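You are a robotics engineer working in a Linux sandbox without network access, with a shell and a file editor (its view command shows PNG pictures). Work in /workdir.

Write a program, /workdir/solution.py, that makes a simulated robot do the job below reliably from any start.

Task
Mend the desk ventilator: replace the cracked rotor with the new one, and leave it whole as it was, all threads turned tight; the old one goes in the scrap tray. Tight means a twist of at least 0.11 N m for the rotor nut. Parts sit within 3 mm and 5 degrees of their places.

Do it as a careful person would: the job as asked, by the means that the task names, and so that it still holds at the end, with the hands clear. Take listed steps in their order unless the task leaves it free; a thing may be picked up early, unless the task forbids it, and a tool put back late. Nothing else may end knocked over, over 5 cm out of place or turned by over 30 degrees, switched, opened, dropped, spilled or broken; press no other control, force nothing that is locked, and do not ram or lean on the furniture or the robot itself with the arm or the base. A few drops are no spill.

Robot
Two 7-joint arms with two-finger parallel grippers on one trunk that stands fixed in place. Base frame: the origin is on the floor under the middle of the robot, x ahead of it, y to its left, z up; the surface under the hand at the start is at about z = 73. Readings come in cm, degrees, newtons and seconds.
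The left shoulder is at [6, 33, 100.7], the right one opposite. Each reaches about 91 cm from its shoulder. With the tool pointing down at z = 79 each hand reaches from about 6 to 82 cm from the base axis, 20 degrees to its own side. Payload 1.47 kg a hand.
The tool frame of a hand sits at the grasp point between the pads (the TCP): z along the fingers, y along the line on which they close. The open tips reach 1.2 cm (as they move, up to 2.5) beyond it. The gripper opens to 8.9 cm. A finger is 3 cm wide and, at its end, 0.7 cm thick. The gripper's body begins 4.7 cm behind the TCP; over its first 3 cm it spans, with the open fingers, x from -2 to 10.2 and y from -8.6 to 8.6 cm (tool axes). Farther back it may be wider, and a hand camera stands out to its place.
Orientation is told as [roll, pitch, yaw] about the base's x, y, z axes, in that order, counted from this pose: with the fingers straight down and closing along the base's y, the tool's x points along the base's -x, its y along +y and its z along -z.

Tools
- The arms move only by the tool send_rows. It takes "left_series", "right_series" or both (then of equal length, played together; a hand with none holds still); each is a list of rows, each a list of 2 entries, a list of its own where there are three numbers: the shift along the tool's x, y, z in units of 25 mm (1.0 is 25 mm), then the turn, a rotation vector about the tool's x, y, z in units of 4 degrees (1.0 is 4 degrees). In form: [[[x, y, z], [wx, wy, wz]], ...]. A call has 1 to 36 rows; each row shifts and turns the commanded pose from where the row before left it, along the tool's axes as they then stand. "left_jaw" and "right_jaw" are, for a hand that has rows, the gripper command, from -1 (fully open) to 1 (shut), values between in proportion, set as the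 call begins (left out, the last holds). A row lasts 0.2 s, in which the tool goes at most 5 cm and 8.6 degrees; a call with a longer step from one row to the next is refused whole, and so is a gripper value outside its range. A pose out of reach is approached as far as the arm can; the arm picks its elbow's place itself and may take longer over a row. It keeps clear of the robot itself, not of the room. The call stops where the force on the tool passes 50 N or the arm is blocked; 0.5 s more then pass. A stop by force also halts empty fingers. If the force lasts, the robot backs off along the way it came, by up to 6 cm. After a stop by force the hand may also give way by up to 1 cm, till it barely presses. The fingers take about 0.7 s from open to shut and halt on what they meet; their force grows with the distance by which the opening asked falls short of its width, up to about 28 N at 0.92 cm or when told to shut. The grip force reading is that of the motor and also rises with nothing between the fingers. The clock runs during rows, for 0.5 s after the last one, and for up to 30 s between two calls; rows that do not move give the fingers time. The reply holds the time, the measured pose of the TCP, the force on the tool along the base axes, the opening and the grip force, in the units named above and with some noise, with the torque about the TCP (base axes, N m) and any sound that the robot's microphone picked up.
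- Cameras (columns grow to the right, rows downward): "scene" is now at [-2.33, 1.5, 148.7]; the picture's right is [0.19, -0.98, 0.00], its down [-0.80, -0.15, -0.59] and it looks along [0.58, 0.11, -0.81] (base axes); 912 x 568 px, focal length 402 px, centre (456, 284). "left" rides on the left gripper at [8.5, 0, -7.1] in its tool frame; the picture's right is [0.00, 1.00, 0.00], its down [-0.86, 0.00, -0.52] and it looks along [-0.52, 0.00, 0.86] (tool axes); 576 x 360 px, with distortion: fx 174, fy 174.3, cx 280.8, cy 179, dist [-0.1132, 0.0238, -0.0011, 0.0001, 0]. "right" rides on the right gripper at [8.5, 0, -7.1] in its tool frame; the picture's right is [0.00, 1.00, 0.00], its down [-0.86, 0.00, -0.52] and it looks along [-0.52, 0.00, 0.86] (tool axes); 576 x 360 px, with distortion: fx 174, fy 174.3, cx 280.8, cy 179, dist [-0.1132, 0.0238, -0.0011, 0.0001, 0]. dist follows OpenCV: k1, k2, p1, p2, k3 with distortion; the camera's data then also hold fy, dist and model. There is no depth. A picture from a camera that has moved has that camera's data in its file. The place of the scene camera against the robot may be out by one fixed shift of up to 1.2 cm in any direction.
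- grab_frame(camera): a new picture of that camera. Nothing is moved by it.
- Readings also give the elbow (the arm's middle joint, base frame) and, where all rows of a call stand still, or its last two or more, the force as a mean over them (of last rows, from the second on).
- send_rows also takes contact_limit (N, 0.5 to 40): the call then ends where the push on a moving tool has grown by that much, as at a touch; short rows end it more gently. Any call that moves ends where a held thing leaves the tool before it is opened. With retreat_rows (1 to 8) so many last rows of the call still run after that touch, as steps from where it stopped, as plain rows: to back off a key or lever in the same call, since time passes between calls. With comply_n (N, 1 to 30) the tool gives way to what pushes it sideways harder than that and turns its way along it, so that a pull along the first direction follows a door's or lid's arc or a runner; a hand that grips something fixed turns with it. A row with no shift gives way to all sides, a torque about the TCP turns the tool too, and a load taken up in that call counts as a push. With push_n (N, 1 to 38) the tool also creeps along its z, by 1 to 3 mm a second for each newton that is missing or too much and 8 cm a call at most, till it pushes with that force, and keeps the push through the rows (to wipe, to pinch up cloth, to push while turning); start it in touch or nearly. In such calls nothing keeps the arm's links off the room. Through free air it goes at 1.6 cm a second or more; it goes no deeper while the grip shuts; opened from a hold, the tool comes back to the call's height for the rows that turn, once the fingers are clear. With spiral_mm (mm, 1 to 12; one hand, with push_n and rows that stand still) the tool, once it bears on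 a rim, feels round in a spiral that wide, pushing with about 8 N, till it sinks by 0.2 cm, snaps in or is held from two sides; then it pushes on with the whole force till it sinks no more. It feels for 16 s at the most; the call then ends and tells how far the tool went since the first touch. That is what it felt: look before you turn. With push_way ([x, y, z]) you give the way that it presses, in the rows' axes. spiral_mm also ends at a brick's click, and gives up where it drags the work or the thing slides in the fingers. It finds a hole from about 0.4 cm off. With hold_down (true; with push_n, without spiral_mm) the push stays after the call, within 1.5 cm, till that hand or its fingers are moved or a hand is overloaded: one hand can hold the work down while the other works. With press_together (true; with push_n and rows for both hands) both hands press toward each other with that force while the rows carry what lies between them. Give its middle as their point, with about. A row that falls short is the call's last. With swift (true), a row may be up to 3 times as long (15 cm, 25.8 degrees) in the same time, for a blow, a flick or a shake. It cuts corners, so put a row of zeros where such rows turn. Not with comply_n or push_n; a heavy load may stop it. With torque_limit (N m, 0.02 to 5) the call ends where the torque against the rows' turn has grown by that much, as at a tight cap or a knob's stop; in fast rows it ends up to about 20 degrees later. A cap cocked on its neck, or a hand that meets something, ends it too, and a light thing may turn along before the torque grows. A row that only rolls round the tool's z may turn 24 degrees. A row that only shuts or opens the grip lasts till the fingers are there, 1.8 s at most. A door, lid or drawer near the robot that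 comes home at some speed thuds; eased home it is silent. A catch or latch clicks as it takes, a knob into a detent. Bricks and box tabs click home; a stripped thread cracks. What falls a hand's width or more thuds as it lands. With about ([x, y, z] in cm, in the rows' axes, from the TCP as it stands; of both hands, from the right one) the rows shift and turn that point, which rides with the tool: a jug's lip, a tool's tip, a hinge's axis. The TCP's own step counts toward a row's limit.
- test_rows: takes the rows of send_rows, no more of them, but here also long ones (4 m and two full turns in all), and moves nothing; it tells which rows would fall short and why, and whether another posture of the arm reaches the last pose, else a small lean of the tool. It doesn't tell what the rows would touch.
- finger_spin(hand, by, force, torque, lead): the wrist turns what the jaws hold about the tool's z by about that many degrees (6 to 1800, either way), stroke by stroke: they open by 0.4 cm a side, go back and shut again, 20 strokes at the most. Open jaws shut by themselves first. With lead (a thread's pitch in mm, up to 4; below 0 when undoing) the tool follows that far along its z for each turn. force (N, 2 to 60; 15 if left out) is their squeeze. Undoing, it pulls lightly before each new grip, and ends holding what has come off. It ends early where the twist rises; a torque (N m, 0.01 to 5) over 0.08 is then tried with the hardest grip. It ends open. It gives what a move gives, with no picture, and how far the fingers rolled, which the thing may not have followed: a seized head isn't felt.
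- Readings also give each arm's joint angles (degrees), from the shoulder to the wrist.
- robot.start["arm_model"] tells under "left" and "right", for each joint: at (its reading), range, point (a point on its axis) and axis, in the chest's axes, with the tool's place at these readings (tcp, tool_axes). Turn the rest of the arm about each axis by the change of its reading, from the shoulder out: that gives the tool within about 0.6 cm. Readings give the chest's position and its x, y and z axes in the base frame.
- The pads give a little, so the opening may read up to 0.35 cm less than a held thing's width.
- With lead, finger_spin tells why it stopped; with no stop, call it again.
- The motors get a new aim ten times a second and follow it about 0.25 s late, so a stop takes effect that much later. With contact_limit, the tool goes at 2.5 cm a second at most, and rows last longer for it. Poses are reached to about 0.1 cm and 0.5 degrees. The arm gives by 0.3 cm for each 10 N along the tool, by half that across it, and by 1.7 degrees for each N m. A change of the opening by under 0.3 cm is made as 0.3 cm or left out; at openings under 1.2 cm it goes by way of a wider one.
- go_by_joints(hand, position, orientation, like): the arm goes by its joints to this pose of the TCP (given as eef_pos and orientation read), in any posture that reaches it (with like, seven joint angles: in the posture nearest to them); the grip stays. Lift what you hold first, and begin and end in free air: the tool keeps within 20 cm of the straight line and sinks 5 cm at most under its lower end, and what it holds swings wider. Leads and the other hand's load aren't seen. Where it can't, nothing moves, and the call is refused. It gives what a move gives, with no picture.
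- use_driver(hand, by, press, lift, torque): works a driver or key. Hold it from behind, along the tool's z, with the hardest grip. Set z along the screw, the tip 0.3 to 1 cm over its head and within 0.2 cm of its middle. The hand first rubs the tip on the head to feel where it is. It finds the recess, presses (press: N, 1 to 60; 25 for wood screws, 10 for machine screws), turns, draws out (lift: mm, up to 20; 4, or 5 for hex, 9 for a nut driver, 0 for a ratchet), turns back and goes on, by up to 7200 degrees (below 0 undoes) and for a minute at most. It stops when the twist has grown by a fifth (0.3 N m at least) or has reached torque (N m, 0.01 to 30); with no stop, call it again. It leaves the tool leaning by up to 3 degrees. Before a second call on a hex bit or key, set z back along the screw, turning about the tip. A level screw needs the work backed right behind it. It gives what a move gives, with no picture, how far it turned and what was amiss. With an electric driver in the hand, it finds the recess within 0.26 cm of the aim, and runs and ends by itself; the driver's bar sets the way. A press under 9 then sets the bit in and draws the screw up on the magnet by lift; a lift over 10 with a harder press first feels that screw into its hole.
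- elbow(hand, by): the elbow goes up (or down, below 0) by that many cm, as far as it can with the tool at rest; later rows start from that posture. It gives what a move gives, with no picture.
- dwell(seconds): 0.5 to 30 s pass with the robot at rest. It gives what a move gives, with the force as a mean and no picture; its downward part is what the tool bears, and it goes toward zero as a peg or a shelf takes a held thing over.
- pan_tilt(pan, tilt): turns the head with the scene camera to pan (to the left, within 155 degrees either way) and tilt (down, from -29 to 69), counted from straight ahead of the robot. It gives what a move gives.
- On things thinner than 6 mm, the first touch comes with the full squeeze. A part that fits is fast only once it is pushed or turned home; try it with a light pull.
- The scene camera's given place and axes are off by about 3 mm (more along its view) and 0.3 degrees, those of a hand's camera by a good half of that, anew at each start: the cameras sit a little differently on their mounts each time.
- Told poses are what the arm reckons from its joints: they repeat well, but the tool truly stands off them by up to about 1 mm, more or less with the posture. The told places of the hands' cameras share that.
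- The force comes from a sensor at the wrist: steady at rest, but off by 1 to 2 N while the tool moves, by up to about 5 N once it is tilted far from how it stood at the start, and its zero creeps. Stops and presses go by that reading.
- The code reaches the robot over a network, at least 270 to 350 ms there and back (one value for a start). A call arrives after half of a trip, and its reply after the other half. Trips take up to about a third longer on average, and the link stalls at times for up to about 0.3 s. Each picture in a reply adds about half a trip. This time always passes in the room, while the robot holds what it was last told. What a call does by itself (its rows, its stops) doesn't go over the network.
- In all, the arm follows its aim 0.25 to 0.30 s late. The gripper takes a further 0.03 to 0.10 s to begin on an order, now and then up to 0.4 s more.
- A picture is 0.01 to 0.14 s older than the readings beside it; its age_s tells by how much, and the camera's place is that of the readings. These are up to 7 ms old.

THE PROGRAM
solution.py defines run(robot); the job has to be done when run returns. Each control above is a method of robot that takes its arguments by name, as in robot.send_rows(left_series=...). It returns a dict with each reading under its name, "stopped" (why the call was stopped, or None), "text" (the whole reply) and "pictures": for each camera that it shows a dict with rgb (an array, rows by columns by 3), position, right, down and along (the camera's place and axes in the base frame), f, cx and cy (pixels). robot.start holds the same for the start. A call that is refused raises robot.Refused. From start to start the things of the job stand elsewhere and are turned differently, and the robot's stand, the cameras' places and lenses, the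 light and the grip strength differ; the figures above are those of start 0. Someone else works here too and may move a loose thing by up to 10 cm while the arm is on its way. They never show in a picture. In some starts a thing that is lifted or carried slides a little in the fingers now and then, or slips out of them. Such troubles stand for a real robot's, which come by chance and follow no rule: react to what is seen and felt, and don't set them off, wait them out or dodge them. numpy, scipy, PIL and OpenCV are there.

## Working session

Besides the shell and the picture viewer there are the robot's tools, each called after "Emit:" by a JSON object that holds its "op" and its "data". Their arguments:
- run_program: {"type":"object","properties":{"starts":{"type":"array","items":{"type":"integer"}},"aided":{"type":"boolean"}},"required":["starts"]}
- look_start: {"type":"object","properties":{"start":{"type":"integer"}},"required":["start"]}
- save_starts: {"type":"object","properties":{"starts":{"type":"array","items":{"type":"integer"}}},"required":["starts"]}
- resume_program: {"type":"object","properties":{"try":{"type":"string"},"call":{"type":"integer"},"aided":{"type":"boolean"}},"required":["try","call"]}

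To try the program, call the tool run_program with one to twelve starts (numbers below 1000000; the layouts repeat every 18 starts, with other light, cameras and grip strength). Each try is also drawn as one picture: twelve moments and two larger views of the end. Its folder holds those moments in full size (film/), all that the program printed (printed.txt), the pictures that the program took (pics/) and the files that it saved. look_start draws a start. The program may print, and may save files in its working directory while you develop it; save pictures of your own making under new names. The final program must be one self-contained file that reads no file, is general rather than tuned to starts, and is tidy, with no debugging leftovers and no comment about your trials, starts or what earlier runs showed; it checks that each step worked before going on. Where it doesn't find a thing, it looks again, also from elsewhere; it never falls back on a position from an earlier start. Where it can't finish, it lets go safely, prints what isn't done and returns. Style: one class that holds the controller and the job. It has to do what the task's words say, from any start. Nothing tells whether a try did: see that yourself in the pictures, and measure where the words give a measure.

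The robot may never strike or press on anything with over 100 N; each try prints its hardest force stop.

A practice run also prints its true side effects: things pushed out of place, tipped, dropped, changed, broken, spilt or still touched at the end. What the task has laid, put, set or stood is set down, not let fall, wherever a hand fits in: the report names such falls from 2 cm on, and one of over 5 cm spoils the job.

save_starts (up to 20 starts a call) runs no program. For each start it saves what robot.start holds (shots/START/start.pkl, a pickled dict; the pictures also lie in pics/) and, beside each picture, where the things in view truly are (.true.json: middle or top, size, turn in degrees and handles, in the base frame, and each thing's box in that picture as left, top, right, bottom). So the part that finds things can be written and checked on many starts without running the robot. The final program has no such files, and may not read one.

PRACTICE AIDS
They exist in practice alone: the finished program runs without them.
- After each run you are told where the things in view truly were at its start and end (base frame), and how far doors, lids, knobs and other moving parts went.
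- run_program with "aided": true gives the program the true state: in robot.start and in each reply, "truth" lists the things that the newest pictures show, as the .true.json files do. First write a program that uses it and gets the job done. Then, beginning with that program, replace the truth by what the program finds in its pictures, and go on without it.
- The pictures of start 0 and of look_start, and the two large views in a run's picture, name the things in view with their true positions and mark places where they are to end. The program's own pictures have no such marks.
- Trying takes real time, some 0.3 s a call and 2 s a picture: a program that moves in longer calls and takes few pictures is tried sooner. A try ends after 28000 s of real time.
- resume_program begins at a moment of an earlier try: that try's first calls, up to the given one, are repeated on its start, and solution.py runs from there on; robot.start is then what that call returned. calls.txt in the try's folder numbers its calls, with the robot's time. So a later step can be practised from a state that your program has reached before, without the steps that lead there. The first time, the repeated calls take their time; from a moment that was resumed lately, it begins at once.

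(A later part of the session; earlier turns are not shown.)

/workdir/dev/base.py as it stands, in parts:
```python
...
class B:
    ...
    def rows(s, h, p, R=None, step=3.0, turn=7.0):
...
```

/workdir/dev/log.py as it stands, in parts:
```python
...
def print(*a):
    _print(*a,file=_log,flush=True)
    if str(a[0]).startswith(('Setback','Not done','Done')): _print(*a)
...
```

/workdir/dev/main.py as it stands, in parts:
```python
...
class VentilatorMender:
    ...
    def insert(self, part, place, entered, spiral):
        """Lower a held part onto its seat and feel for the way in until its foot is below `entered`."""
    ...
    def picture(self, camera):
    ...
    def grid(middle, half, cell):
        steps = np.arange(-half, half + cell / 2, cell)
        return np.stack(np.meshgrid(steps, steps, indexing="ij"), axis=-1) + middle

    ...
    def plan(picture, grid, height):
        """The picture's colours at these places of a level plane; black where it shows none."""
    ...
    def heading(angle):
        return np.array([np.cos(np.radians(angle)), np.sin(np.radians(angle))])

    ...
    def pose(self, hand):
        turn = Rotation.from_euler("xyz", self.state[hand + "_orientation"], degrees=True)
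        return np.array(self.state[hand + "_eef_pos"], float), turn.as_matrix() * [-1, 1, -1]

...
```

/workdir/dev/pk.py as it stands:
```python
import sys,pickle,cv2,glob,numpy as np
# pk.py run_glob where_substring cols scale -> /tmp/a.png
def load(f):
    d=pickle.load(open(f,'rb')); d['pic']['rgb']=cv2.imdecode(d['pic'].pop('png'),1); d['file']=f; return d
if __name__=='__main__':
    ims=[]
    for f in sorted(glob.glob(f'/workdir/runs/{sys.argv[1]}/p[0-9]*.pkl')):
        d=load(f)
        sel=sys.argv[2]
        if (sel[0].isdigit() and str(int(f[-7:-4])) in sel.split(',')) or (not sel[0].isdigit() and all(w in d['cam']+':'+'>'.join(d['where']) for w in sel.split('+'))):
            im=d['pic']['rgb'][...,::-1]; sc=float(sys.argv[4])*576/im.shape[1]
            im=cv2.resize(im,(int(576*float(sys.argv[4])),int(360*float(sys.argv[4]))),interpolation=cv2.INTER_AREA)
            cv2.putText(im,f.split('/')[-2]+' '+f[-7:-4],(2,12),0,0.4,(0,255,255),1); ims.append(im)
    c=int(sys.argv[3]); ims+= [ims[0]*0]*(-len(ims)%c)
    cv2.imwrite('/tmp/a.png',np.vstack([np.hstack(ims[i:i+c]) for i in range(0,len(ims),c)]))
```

View /tmp/b.png

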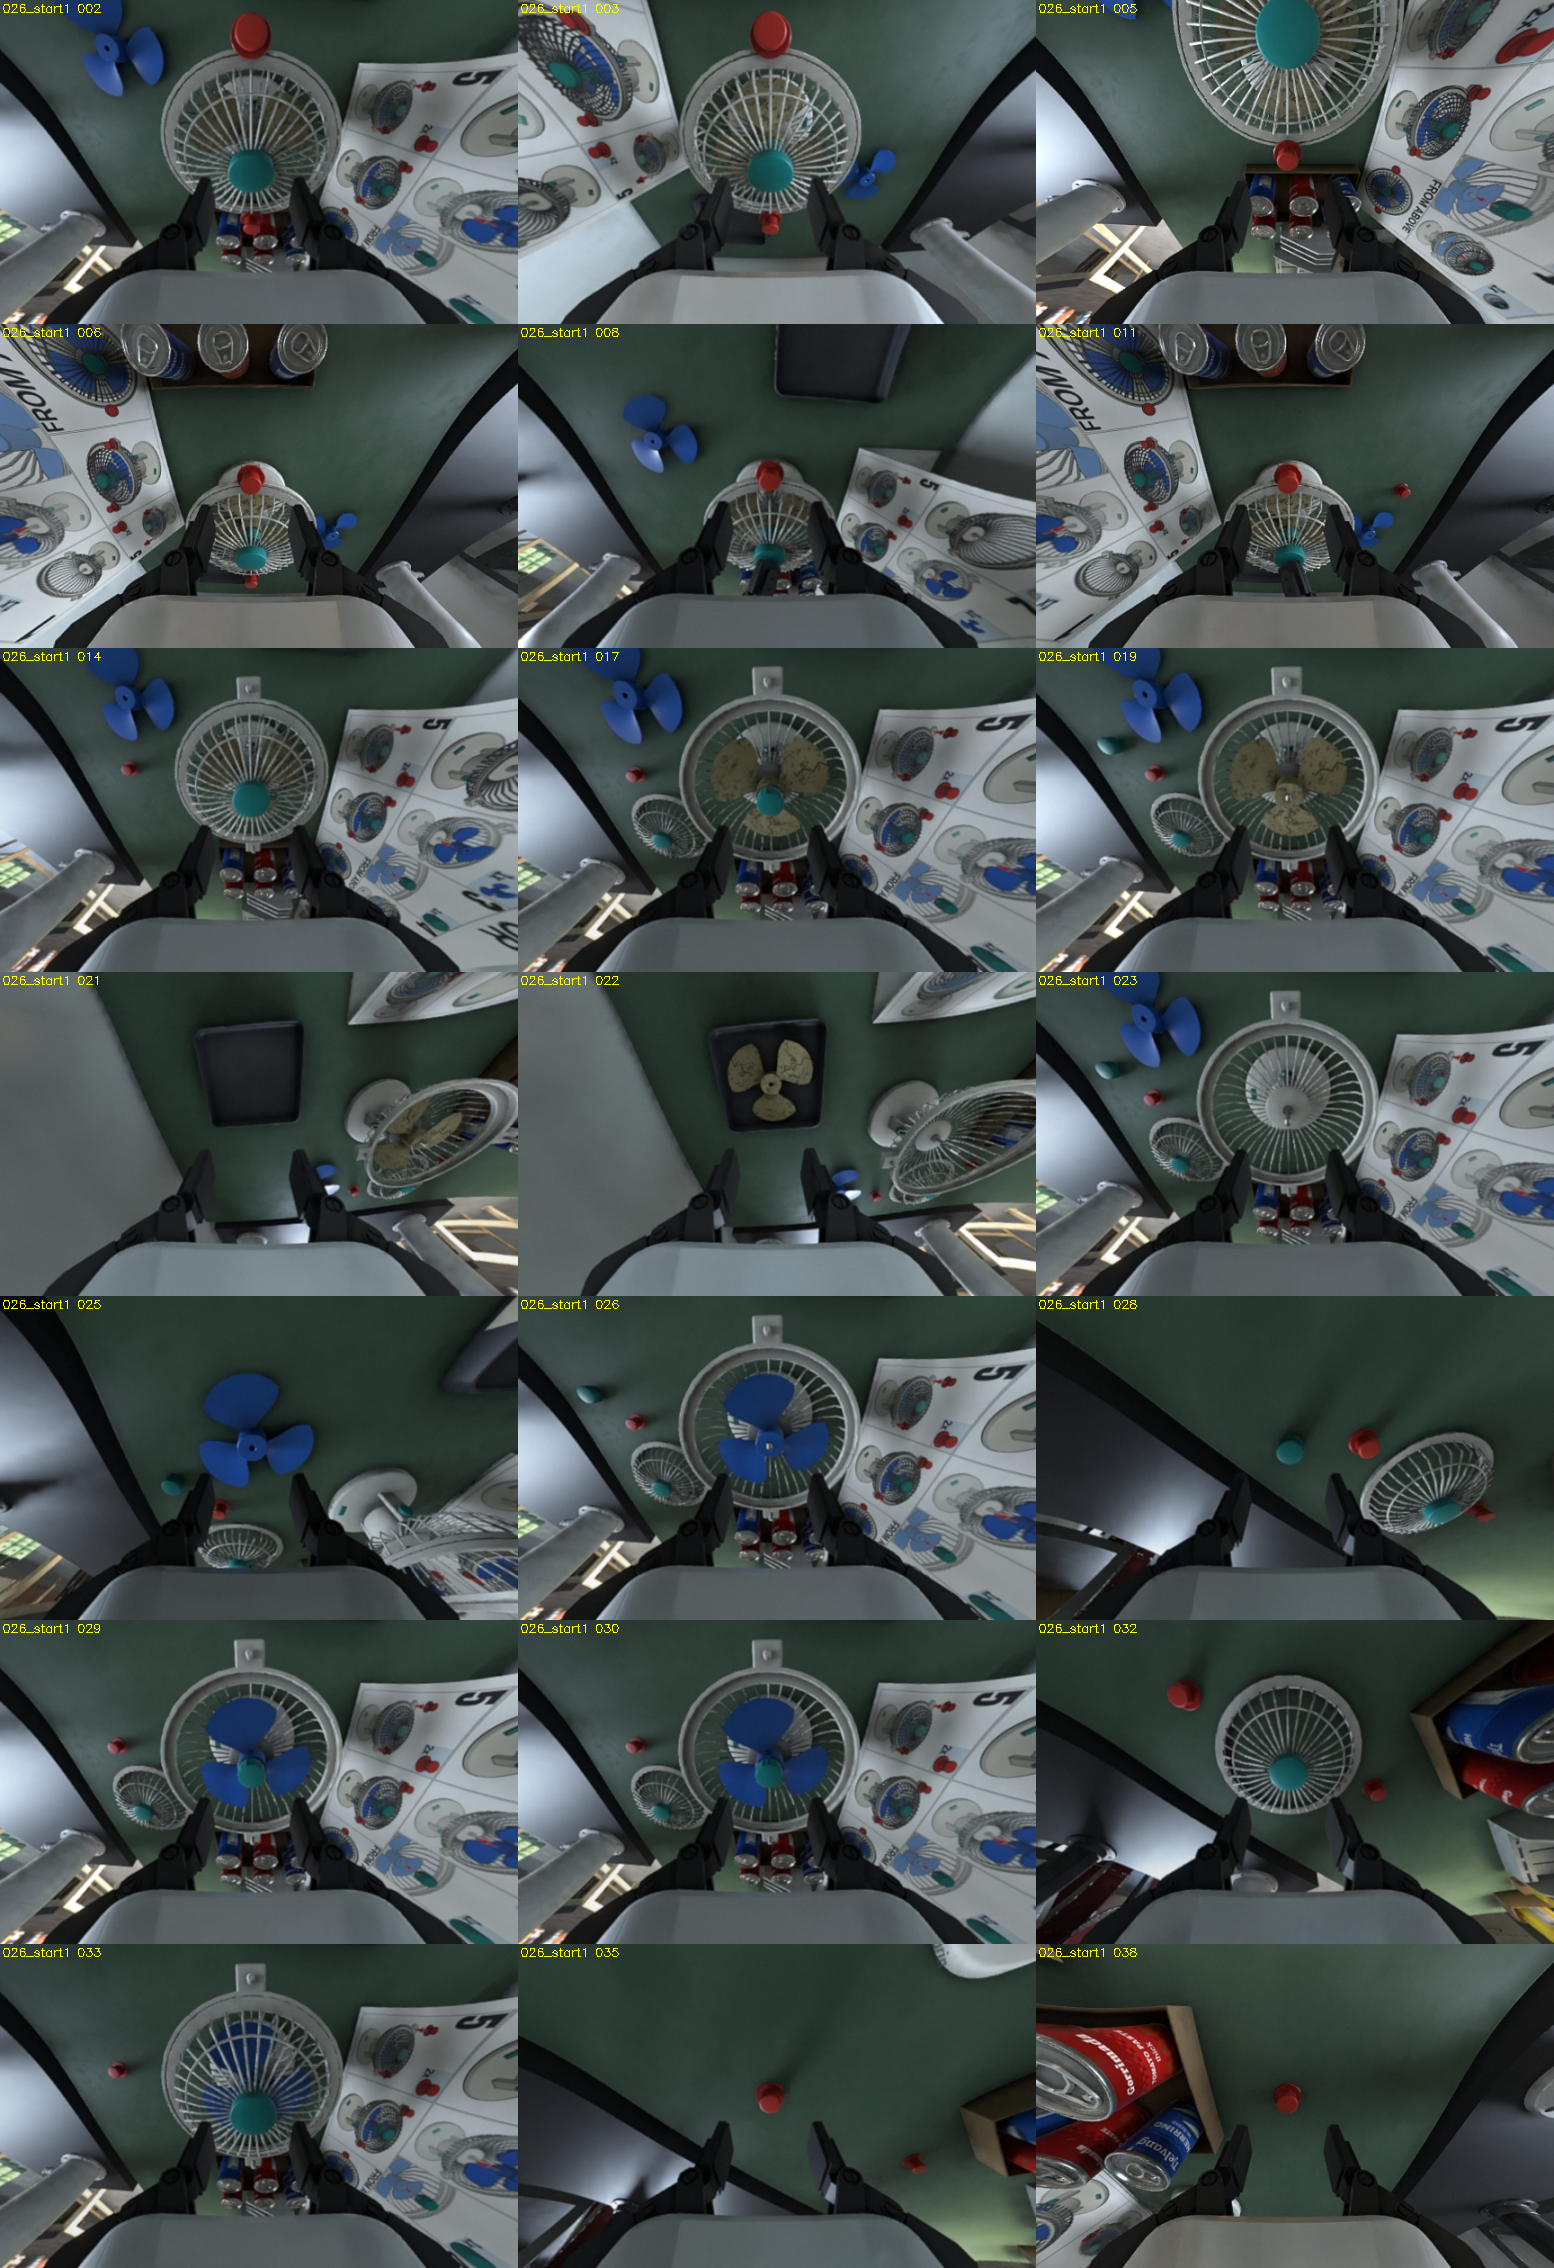

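View /tmp/a.png

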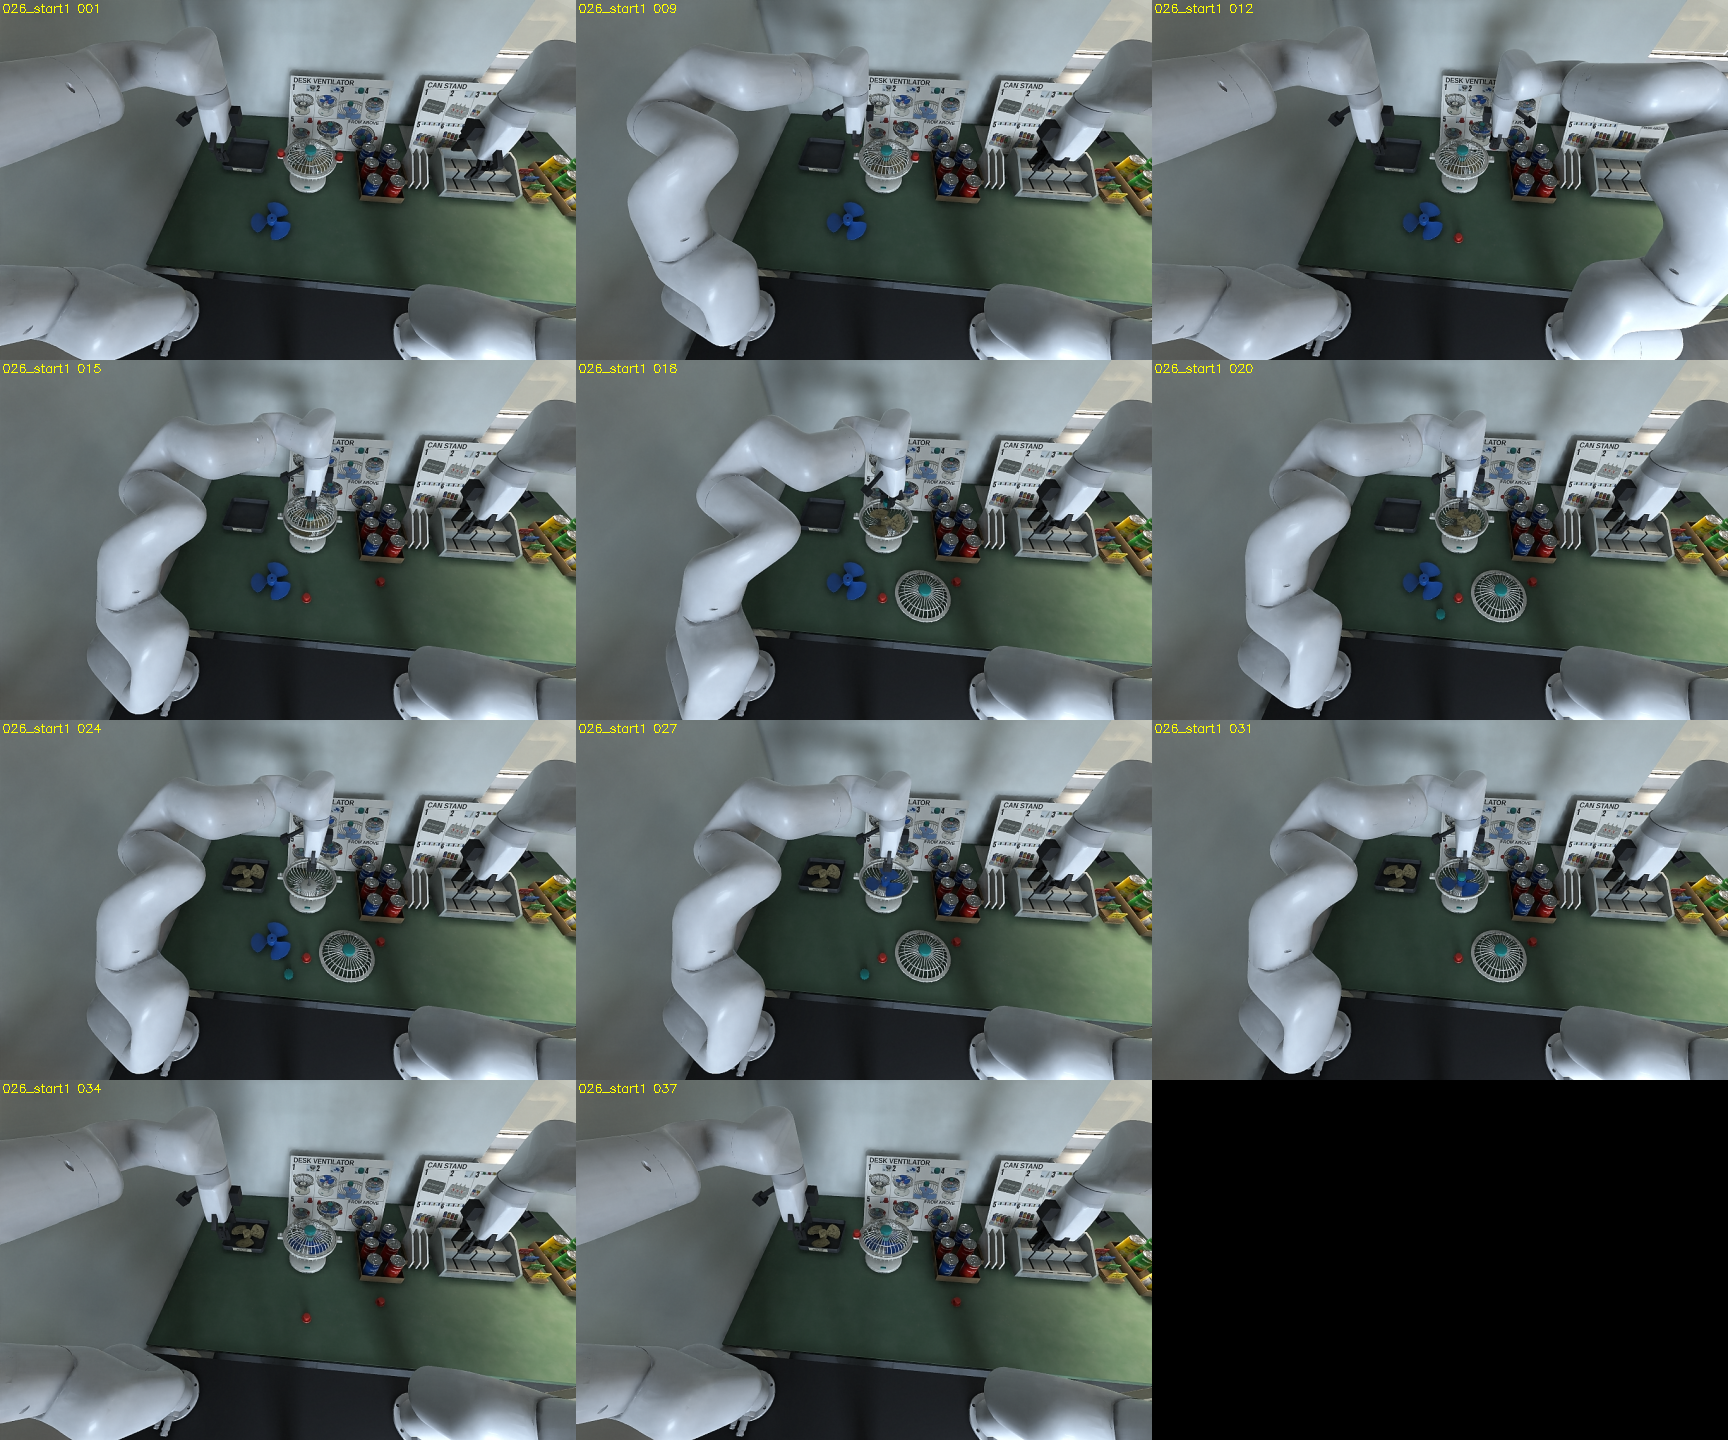

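```bash
cd /workdir && nproc && python3 - <<'E'
import sys; sys.path.insert(0,'dev')
from pk import load
d=load('runs/026_start1/p029.pkl')
print({k:(v if k!='rgb' else v.shape) for k,v in d['pic'].items()})
for t in d['truth']: print(t)
print(d['state'].keys())
d=load('runs/026_start1/p020.pkl')
for t in d['truth']: print(t)
E
ls runs/024_start0/*.pkl runs/025*/*.pkl runs/026*/*.pkl | wc -l
```

```text
2
{'position': array([ 58.9 ,   6.66, 101.48]), 'right': array([ 1.0e+00,  3.5e-03, -9.0e-04]), 'down': array([ 0.0034, -0.8558,  0.5173]), 'along': array([ 0.0011, -0.5173, -0.8558]), 'f': 174.0, 'cx': 280.8, 'cy': 179.0, 'fy': 174.3, 'dist': array([-1.132e-01,  2.380e-02, -1.100e-03,  1.000e-04,  0.000e+00]), 'model': 'radial', 'age_s': 0.036, 'rgb': (360, 576, 3)}
{'name': 'new rotor', 'centre': [58.4, -2.4, 83.6], 'size': [13.9, 14.5, 2.8], 'yaw': -137.0, 'tilt': 0, 'foot_top_z': [82.2, 85.0]}
{'name': 'front guard', 'centre': [35.0, -16.5, 75.4], 'size': [19.2, 19.2, 4.9], 'yaw': -134.0, 'tilt': 0, 'foot_top_z': [73.0, 77.9]}
{'name': 'rotor nut', 'centre': [58.9, -1.9, 86.1], 'size': [3.0, 3.0, 2.0], 'yaw': -116.0, 'tilt': 0, 'foot_top_z': [85.1, 87.1]}
{'name': 'guard clip', 'centre': [32.5, -2.5, 74.0], 'size': [3.3, 3.3, 2.1], 'yaw': -135.0, 'tilt': 0, 'foot_top_z': [73.0, 75.1]}
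{'name': 'guard clip', 'centre': [40.9, -29.0, 74.0], 'size': [3.3, 3.3, 2.1], 'yaw': -89.0, 'tilt': 0, 'foot_top_z': [73.0, 75.1]}
{'name': 'cracked rotor', 'centre': [69.3, 24.7, 74.8], 'size': [13.9, 14.5, 2.8], 'yaw': -62.0, 'tilt': 0, 'foot_top_z': [73.4, 76.2]}
{'name': 'scrap', 'top': [69.0, 25.3, 73.4], 'size': [17.4, 17.4], 'yaw': -92.0}
{'name': 'desk ventilator', 'centre': [58.9, -1.9, 80.1], 'size': [24.0, 20.2, 14.3], 'yaw': -89.0, 'tilt': 0, 'foot_top_z': [73.0, 87.3]}
{'name': 'tomato paste can', 'centre': [53.7, -34.6, 77.8], 'size': [5.3, 5.3, 8.8], 'yaw': -73.0, 'tilt': 0, 'foot_top_z': [73.4, 82.2]}
{'name': 'tomato paste can', 'centre': [62.0, -26.3, 77.8], 'size': [5.3, 5.3, 8.8], 'yaw': -100.0, 'tilt': 0, 'foot_top_z': [73.4, 82.2]}
{'name': 'herring can', 'centre': [53.7, -26.3, 77.8], 'size': [5.3, 5.3, 8.8], 'yaw': -56.0, 'tilt': 0, 'foot_top_z': [73.4, 82.2]}
{'name': 'leaflet', 'centre': [86.1, -13.0, 86.3], 'size': [42.0, 19.3, 26.5], 'yaw': -90.0, 'tilt': 0, 'foot_top_z': [73.0, 99.5]}
{'name': 'herring can', 'centre': [70.3, -26.3, 77.8], 'size': [5.3, 5.3, 8.8], 'yaw': -140.0, 'tilt': 0, 'foot_top_z': [73.4, 82.2]}
{'name': 'tomato paste can', 'centre': [62.0, -34.6, 77.8], 'size': [5.3, 5.3, 8.8], 'yaw': -88.0, 'tilt': 0, 'foot_top_z': [73.4, 82.2]}
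{'name': 'divider', 'centre': [64.0, -42.7, 78.2], 'size': [0.6, 14.0, 9.0], 'yaw': -90.0, 'tilt': 0, 'foot_top_z': [73.7, 82.7]}
{'name': 'divider', 'centre': [64.0, -45.5, 78.2], 'size': [0.6, 14.0, 9.0], 'yaw': -90.0, 'tilt': 0, 'foot_top_z': [73.7, 82.7]}
dict_keys(['stopped', 'text', 't', 'left_eef_pos', 'left_orientation', 'left_force', 'left_wrist_torque', 'left_finger_gap', 'left_grip_force', 'left_joint angles', 'left_elbow', 'right_eef_pos', 'right_orientation', 'right_force', 'right_wrist_torque', 'right_finger_gap', 'right_grip_force', 'right_joint angles', 'right_elbow', "left joints allow a turn about the tool's z of", 'chest position', 'chest axes', 'head pan, tilt'])
{'name': 'new rotor', 'centre': [37.4, 9.7, 74.4], 'size': [13.9, 14.5, 2.8], 'yaw': -137.0, 'tilt': 0, 'foot_top_z': [73.0, 75.8]}
{'name': 'front guard', 'centre': [35.0, -16.5, 75.4], 'size': [19.2, 19.2, 4.9], 'yaw': -134.0, 'tilt': 0, 'foot_top_z': [73.0, 77.9]}
{'name': 'rotor nut', 'centre': [26.0, 3.1, 74.0], 'size': [3.0, 3.0, 2.0], 'yaw': -132.0, 'tilt': 0, 'foot_top_z': [73.0, 75.0]}
{'name': 'guard clip', 'centre': [32.5, -2.5, 74.0], 'size': [3.3, 3.3, 2.1], 'yaw': -135.0, 'tilt': 0, 'foot_top_z': [73.0, 75.1]}
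{'name': 'guard clip', 'centre': [40.9, -29.0, 74.0], 'size': [3.3, 3.3, 2.1], 'yaw': -89.0, 'tilt': 0, 'foot_top_z': [73.0, 75.1]}
{'name': 'cracked rotor', 'centre': [58.9, -2.6, 83.6], 'size': [13.9, 14.5, 2.8], 'yaw': -89.0, 'tilt': 0, 'foot_top_z': [82.2, 85.0]}
{'name': 'scrap', 'top': [69.0, 25.3, 73.4], 'size': [17.4, 17.4], 'yaw': -92.0}
{'name': 'desk ventilator', 'centre': [58.9, -2.0, 80.1], 'size': [24.0, 20.2, 14.3], 'yaw': -89.0, 'tilt': 0, 'foot_top_z': [73.0, 87.3]}
{'name': 'tomato paste can', 'centre': [53.7, -34.6, 77.8], 'size': [5.3, 5.3, 8.8], 'yaw': -73.0, 'tilt': 0, 'foot_top_z': [73.4, 82.2]}
{'name': 'tomato paste can', 'centre': [62.0, -26.3, 77.8], 'size': [5.3, 5.3, 8.8], 'yaw': -100.0, 'tilt': 0, 'foot_top_z': [73.4, 82.2]}
{'name': 'herring can', 'centre': [53.7, -26.3, 77.8], 'size': [5.3, 5.3, 8.8], 'yaw': -56.0, 'tilt': 0, 'foot_top_z': [73.4, 82.2]}
{'name': 'leaflet', 'centre': [86.1, -13.0, 86.3], 'size': [42.0, 19.3, 26.5], 'yaw': -90.0, 'tilt': 0, 'foot_top_z': [73.0, 99.5]}
{'name': 'herring can', 'centre': [70.3, -26.3, 77.8], 'size': [5.3, 5.3, 8.8], 'yaw': -140.0, 'tilt': 0, 'foot_top_z': [73.4, 82.2]}
{'name': 'tomato paste can', 'centre': [62.0, -34.6, 77.8], 'size': [5.3, 5.3, 8.8], 'yaw': -88.0, 'tilt': 0, 'foot_top_z': [73.4, 82.2]}
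{'name': 'divider', 'centre': [64.0, -42.7, 78.2], 'size': [0.6, 14.0, 9.0], 'yaw': -90.0, 'tilt': 0, 'foot_top_z': [73.7, 82.7]}
{'name': 'divider', 'centre': [64.0, -45.5, 78.2], 'size': [0.6, 14.0, 9.0], 'yaw': -90.0, 'tilt': 0, 'foot_top_z': [73.7, 82.7]}
614
```

```bash
cd /workdir && cat > dev/bench.py <<'E'
import sys,glob,pickle,cv2,numpy as np,importlib.util
sys.path.insert(0,'/workdir/dev')
from pk import load
def mod(f='/workdir/dev/main.py'):
    sp=importlib.util.spec_from_file_location('m',f); m=importlib.util.module_from_spec(sp); sp.loader.exec_module(m); return m
M=mod(); V=M.VentilatorMender
class Fake:
    Refused=Exception
    def __init__(s,d): s.start=d['state']; s.d=d
    def grab_frame(s,camera): return dict(s.start,pictures={camera:s.d['pic']})
def prog(d,cls=None,shift=False):
    v=(cls or V)(Fake(d))
    if shift and d.get('shift') is not None: v.camera_shift[d['cam']]=d['shift']
    return v,v.picture(d['cam'])
def pics(sel,runs='02[4-6]*'):
    for f in sorted(glob.glob(f'/workdir/runs/{runs}/p[0-9]*.pkl')):
        d=pickle.load(open(f,'rb'))
        tag=d['cam']+':'+'>'.join(d['where'])
        if any(all((w[1:] not in tag) if w[0]=='!' else (w in tag) for w in alt.split('+')) for alt in sel.split('|')):
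            d['pic']['rgb']=cv2.imdecode(d['pic'].pop('png'),1); d['file']=f; d['run']=f.split('/')[-2]; d['n']=int(f[-7:-4]); d['tag']=tag
            yield d
def true(d,name,near=None):
    out=[]
    for t in d['truth'] or []:
        if t['name']==name:
            c=np.array(t.get('centre') or t['top'],float)
            if name.endswith('rotor'): c[:2]-=0.6*V.heading(t['yaw'])
            out.append((c,t))
    if not out: return None,None
    return min(out,key=lambda o:0 if near is None else np.linalg.norm(o[0][:2]-np.array(near)[:2]))
def show(ims,cols,f='/tmp/a.png'):
    ims=[np.clip(i,0,255).astype(np.uint8) for i in ims]
    ims=[np.dstack([i]*3) if i.ndim==2 else i for i in ims]
    ims+=[ims[0]*0]*(-len(ims)%cols)
    cv2.imwrite(f,np.vstack([np.hstack(ims[i:i+cols]) for i in range(0,len(ims),cols)])[...,::-1])
E
python3 - <<'E'
import sys; sys.path.insert(0,'/workdir/dev')
from bench import *
ims=[]
for d in pics('left:+survey|left:+calibrate','026_start[239]'):
    if d['n'] not in (3,4,10,16,23,30,33,36): continue
    v,p=prog(d); c,t=true(d,'desk ventilator')
    if c is None: continue
    ims.append(v.plan(p,v.grid(c[:2],14,0.1),M.RIM_HEIGHT)[::-1,::-1]*1.3)
show(ims,6)
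E
```

```text
(no output)
```

View /tmp/a.png

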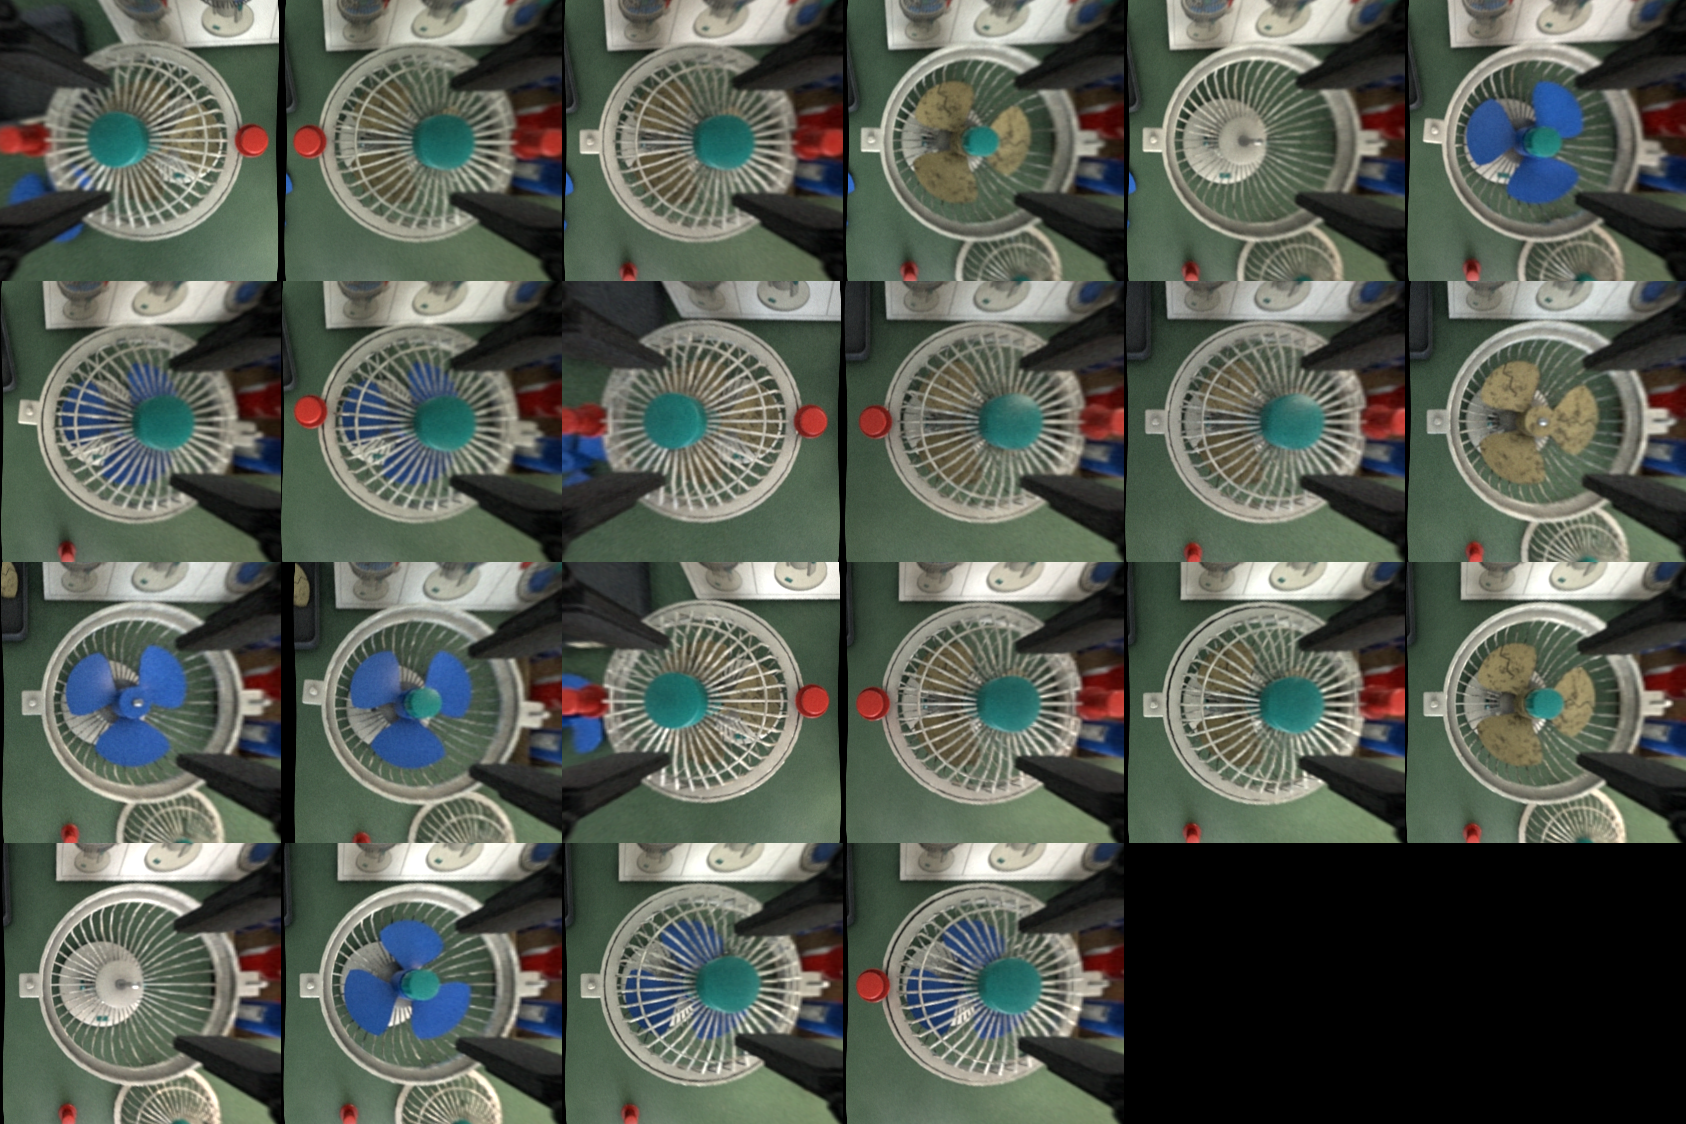

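```bash
cd /workdir && cat > dev/t1.py <<'E'
import sys; sys.path.insert(0,'/workdir/dev')
from bench import *
from scipy import ndimage
from scipy.optimize import least_squares
RIM_HEIGHT,RIM_RADIUS,PEG_RADIUS=M.RIM_HEIGHT,M.RIM_RADIUS,M.PEG_RADIUS
class W(V):
    @staticmethod
    def heading(angle):
        return np.stack([np.cos(np.radians(angle)), np.sin(np.radians(angle))], axis=-1)
    @staticmethod
    def bearing_of(way):
        return np.degrees(np.arctan2(way[1], way[0]))
    def see_rim(self, picture, guess):
        ways = self.heading(self.bearing_of(picture["down"] * -1) + np.arange(-110, 111, 2))
        shifts = self.grid(guess, 6.0, 0.2).reshape(-1, 1, 2)
        inner, outer = (self.plan(picture, shifts + (RIM_RADIUS + beyond) * ways, RIM_HEIGHT).min(axis=-1)
                        for beyond in (-0.2, 0.3))
        step = np.clip(np.log((inner + 8) / (outer + 8)), -0.6, 0.6).mean(axis=1)
        centre = shifts[step.argmax(), 0]
        self.q=step.max()
        radii = RIM_RADIUS + np.arange(-0.8, 0.8, 0.02)
        for _ in range(2):
            white = self.plan(picture, centre + radii[:, None, None] * ways, RIM_HEIGHT).min(axis=-1)
            edge = radii[ndimage.gaussian_filter(white, (6, 0.7), order=(1, 0), mode="nearest")[20:-20].argmin(axis=0) + 20]
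            fit = least_squares(lambda circle: ways @ circle[:2] + circle[2] - edge, [0, 0, RIM_RADIUS], loss="cauchy", f_scale=0.05)
            centre = centre + fit.x[:2]
        self.R=fit.x[2]; self.inl=(abs(fit.fun)<0.1).mean()
        return centre
    def see_lug(self, picture):
        angles = np.arange(30, 150, 0.2)
        radii = np.arange(10.6, 11.7, 0.1)
        rgb = self.plan(picture, self.centre + radii[:, None, None] * self.heading(angles), RIM_HEIGHT)
        light = np.median(rgb[..., 0], axis=0)
        rise = ndimage.gaussian_filter1d(np.log(light + 8), 2, order=1)
        best=max(((np.minimum(rise[:-w],-rise[w:]).max(),w) for w in range(50,100)))
        w=best[1]; self.w=w*0.2; self.ql=best[0]
        return angles[np.minimum(rise[:-w],-rise[w:]).argmax()]+w*0.1
if __name__=='__main__':
    rng=np.random.default_rng(0); rows={}
    for d in pics('left:+survey|left:+calibrate'):
        v,p=prog(d,W); c,t=true(d,'desk ventilator')
        if c is None: continue
        e=v.see_rim(p,c[:2]+rng.uniform(-1,1,2)); v.centre=e
        fr=v.pose('left')[1][:2,:2]; err=(e-c[:2])@fr
        b=v.see_lug(p) if d['n']!=3 else np.nan
        rows.setdefault(d['run'],[]).append((d['n'],*err,v.R,v.inl,v.q,b-t['yaw']-180,getattr(v,'w',0),getattr(v,'ql',0)))
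    np.set_printoptions(precision=2,suppress=True,linewidth=200)
    for r,a in rows.items():
        a=np.array(a); print(r,'mean',a[:,1:3].mean(0),'sd',a[:,1:3].std(0),'max',abs(a[:,1:3]-a[:,1:3].mean(0)).max(0),'R',a[:,3].min().round(2),a[:,3].max().round(2),'inl',a[:,4].min().round(2),'q',a[:,5].min().round(2),'lug',np.nanmin(a[:,6]).round(1),np.nanmax(a[:,6]).round(1),'w',a[a[:,7]>0,7].min().round(1),a[:,7].max().round(1),'ql',a[a[:,7]>0,8].min().round(3))
    print(np.array(rows['026_start2']))
E
python3 dev/t1.py
```

```text
024_start0 mean [0.13 0.08] sd [0.05 0.04] max [0.15 0.1 ] R 10.18 10.24 inl 0.75 q 0.35 lug -0.9 1.3 w 13.0 19.8 ql 0.092
025_start0 mean [0.14 0.08] sd [0.05 0.04] max [0.14 0.1 ] R 10.17 10.23 inl 0.76 q 0.36 lug -0.2 1.3 w 13.0 16.4 ql 0.1
025_start15 mean [ 0.02 -0.2 ] sd [0.04 0.03] max [0.09 0.1 ] R 10.12 10.18 inl 0.79 q 0.4 lug -0.5 1.1 w 12.8 16.2 ql 0.11
025_start7 mean [ 0.44 -0.06] sd [0.05 0.03] max [0.09 0.06] R 10.13 10.17 inl 0.86 q 0.44 lug -0.3 1.1 w 12.8 16.0 ql 0.089
026_start1 mean [ 0.34 -0.14] sd [0.05 0.04] max [0.08 0.09] R 10.09 10.16 inl 0.74 q 0.35 lug -0.3 1.3 w 13.0 16.2 ql 0.089
026_start10 mean [ 0.09 -0.27] sd [0.03 0.02] max [0.05 0.05] R 10.16 10.2 inl 0.85 q 0.45 lug -0.6 1.2 w 13.2 16.0 ql 0.083
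026_start11 mean [ 0.3  -0.27] sd [0.06 0.04] max [0.18 0.08] R 9.93 9.98 inl 0.82 q 0.36 lug -0.5 1.2 w 12.8 15.6 ql 0.075
026_start12 mean [ 0.27 -0.03] sd [0.04 0.03] max [0.07 0.06] R 10.01 10.08 inl 0.84 q 0.44 lug -0.3 1.1 w 12.8 16.2 ql 0.085
026_start13 mean [ 0.22 -0.19] sd [0.03 0.01] max [0.05 0.02] R 9.97 10.02 inl 0.75 q 0.4 lug -0.1 1.4 w 12.8 15.6 ql 0.082
026_start2 mean [ 0.33 -0.11] sd [0.03 0.04] max [0.06 0.11] R 10.01 10.07 inl 0.76 q 0.39 lug -0.0 1.3 w 13.2 16.8 ql 0.069
026_start3 mean [-0.09 -0.05] sd [0.02 0.02] max [0.04 0.04] R 10.11 10.16 inl 0.77 q 0.4 lug -0.1 1.2 w 12.8 18.4 ql 0.062
026_start4 mean [ 0.17 -0.08] sd [0.03 0.04] max [0.07 0.07] R 9.96 10.03 inl 0.76 q 0.39 lug 0.1 1.2 w 13.0 16.2 ql 0.084
026_start5 mean [ 0.07 -0.03] sd [0.03 0.06] max [0.06 0.21] R 9.97 10.03 inl 0.76 q 0.41 lug -0.7 1.1 w 13.2 16.2 ql 0.072
026_start6 mean [ 0.27 -0.04] sd [0.03 0.03] max [0.07 0.05] R 10.03 10.08 inl 0.92 q 0.45 lug 0.2 1.1 w 12.8 16.0 ql 0.092
026_start8 mean [0.27 0.23] sd [0.15 0.08] max [0.52 0.25] R 10.04 10.14 inl 0.77 q 0.39 lug 0.1 1.4 w 12.8 16.2 ql 0.09
026_start9 mean [ 0.16 -0.12] sd [0.04 0.02] max [0.11 0.03] R 10.11 10.15 inl 0.91 q 0.47 lug -0.2 1.4 w 13.0 16.0 ql 0.08
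[[ 2.    0.36 -0.13 10.06  0.76  0.4   1.3  16.2   0.07]
 [ 3.    0.31  0.   10.06  0.89  0.47   nan  0.    0.  ]
 [ 4.    0.35 -0.12 10.06  0.76  0.39  1.2  16.    0.07]
 [ 7.    0.32 -0.1  10.06  0.77  0.4   1.2  16.    0.07]
 [10.    0.36 -0.14 10.07  0.77  0.4   0.1  13.4   0.11]
 [13.    0.35 -0.06 10.05  0.79  0.4   0.4  13.2   0.1 ]
 [16.    0.39 -0.11 10.02  0.8   0.44  0.2  13.2   0.11]
 [19.    0.3  -0.09 10.03  0.8   0.43  0.4  13.2   0.11]
 [23.    0.3  -0.1  10.01  0.78  0.43  0.4  13.2   0.1 ]
 [26.    0.28 -0.12 10.04  0.79  0.44  0.4  13.2   0.11]
 [29.    0.36 -0.13 10.02  0.83  0.44 -0.   13.2   0.1 ]
 [30.    0.35 -0.16 10.02  0.83  0.43  0.4  13.2   0.11]
 [33.    0.3  -0.16 10.06  0.8   0.4   0.4  13.2   0.11]
 [36.    0.34 -0.11 10.04  0.79  0.39  1.2  16.8   0.07]]
```

```bash
cd /workdir && python3 - <<'E'
import sys; sys.path.insert(0,'/workdir/dev')
from bench import *
ims=[]
for d in pics('left:+survey','026_start[2349]'):
    if d['n'] not in (4,7,10): continue
    v,p=prog(d); c,t=true(d,'desk ventilator')
    if c is None: continue
    ims.append(v.plan(p,v.grid(c[:2]+[0,10.8],2.8,0.02),M.RIM_HEIGHT)[::-1,::-1]*1.3)
for d in pics('sight','026_start[2349]'):
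    if 'clip' not in d['tag']: continue
    v,p=prog(d); c,t=true(d,'guard clip',v.pose(d['cam'])[0])
    ims.append(v.plan(p,v.grid(c[:2],2.8,0.02),t['foot_top_z'][0]+0.8)[::-1,::-1]*1.3)
show(ims[:24],6)
E
```

```text
(no output)
```

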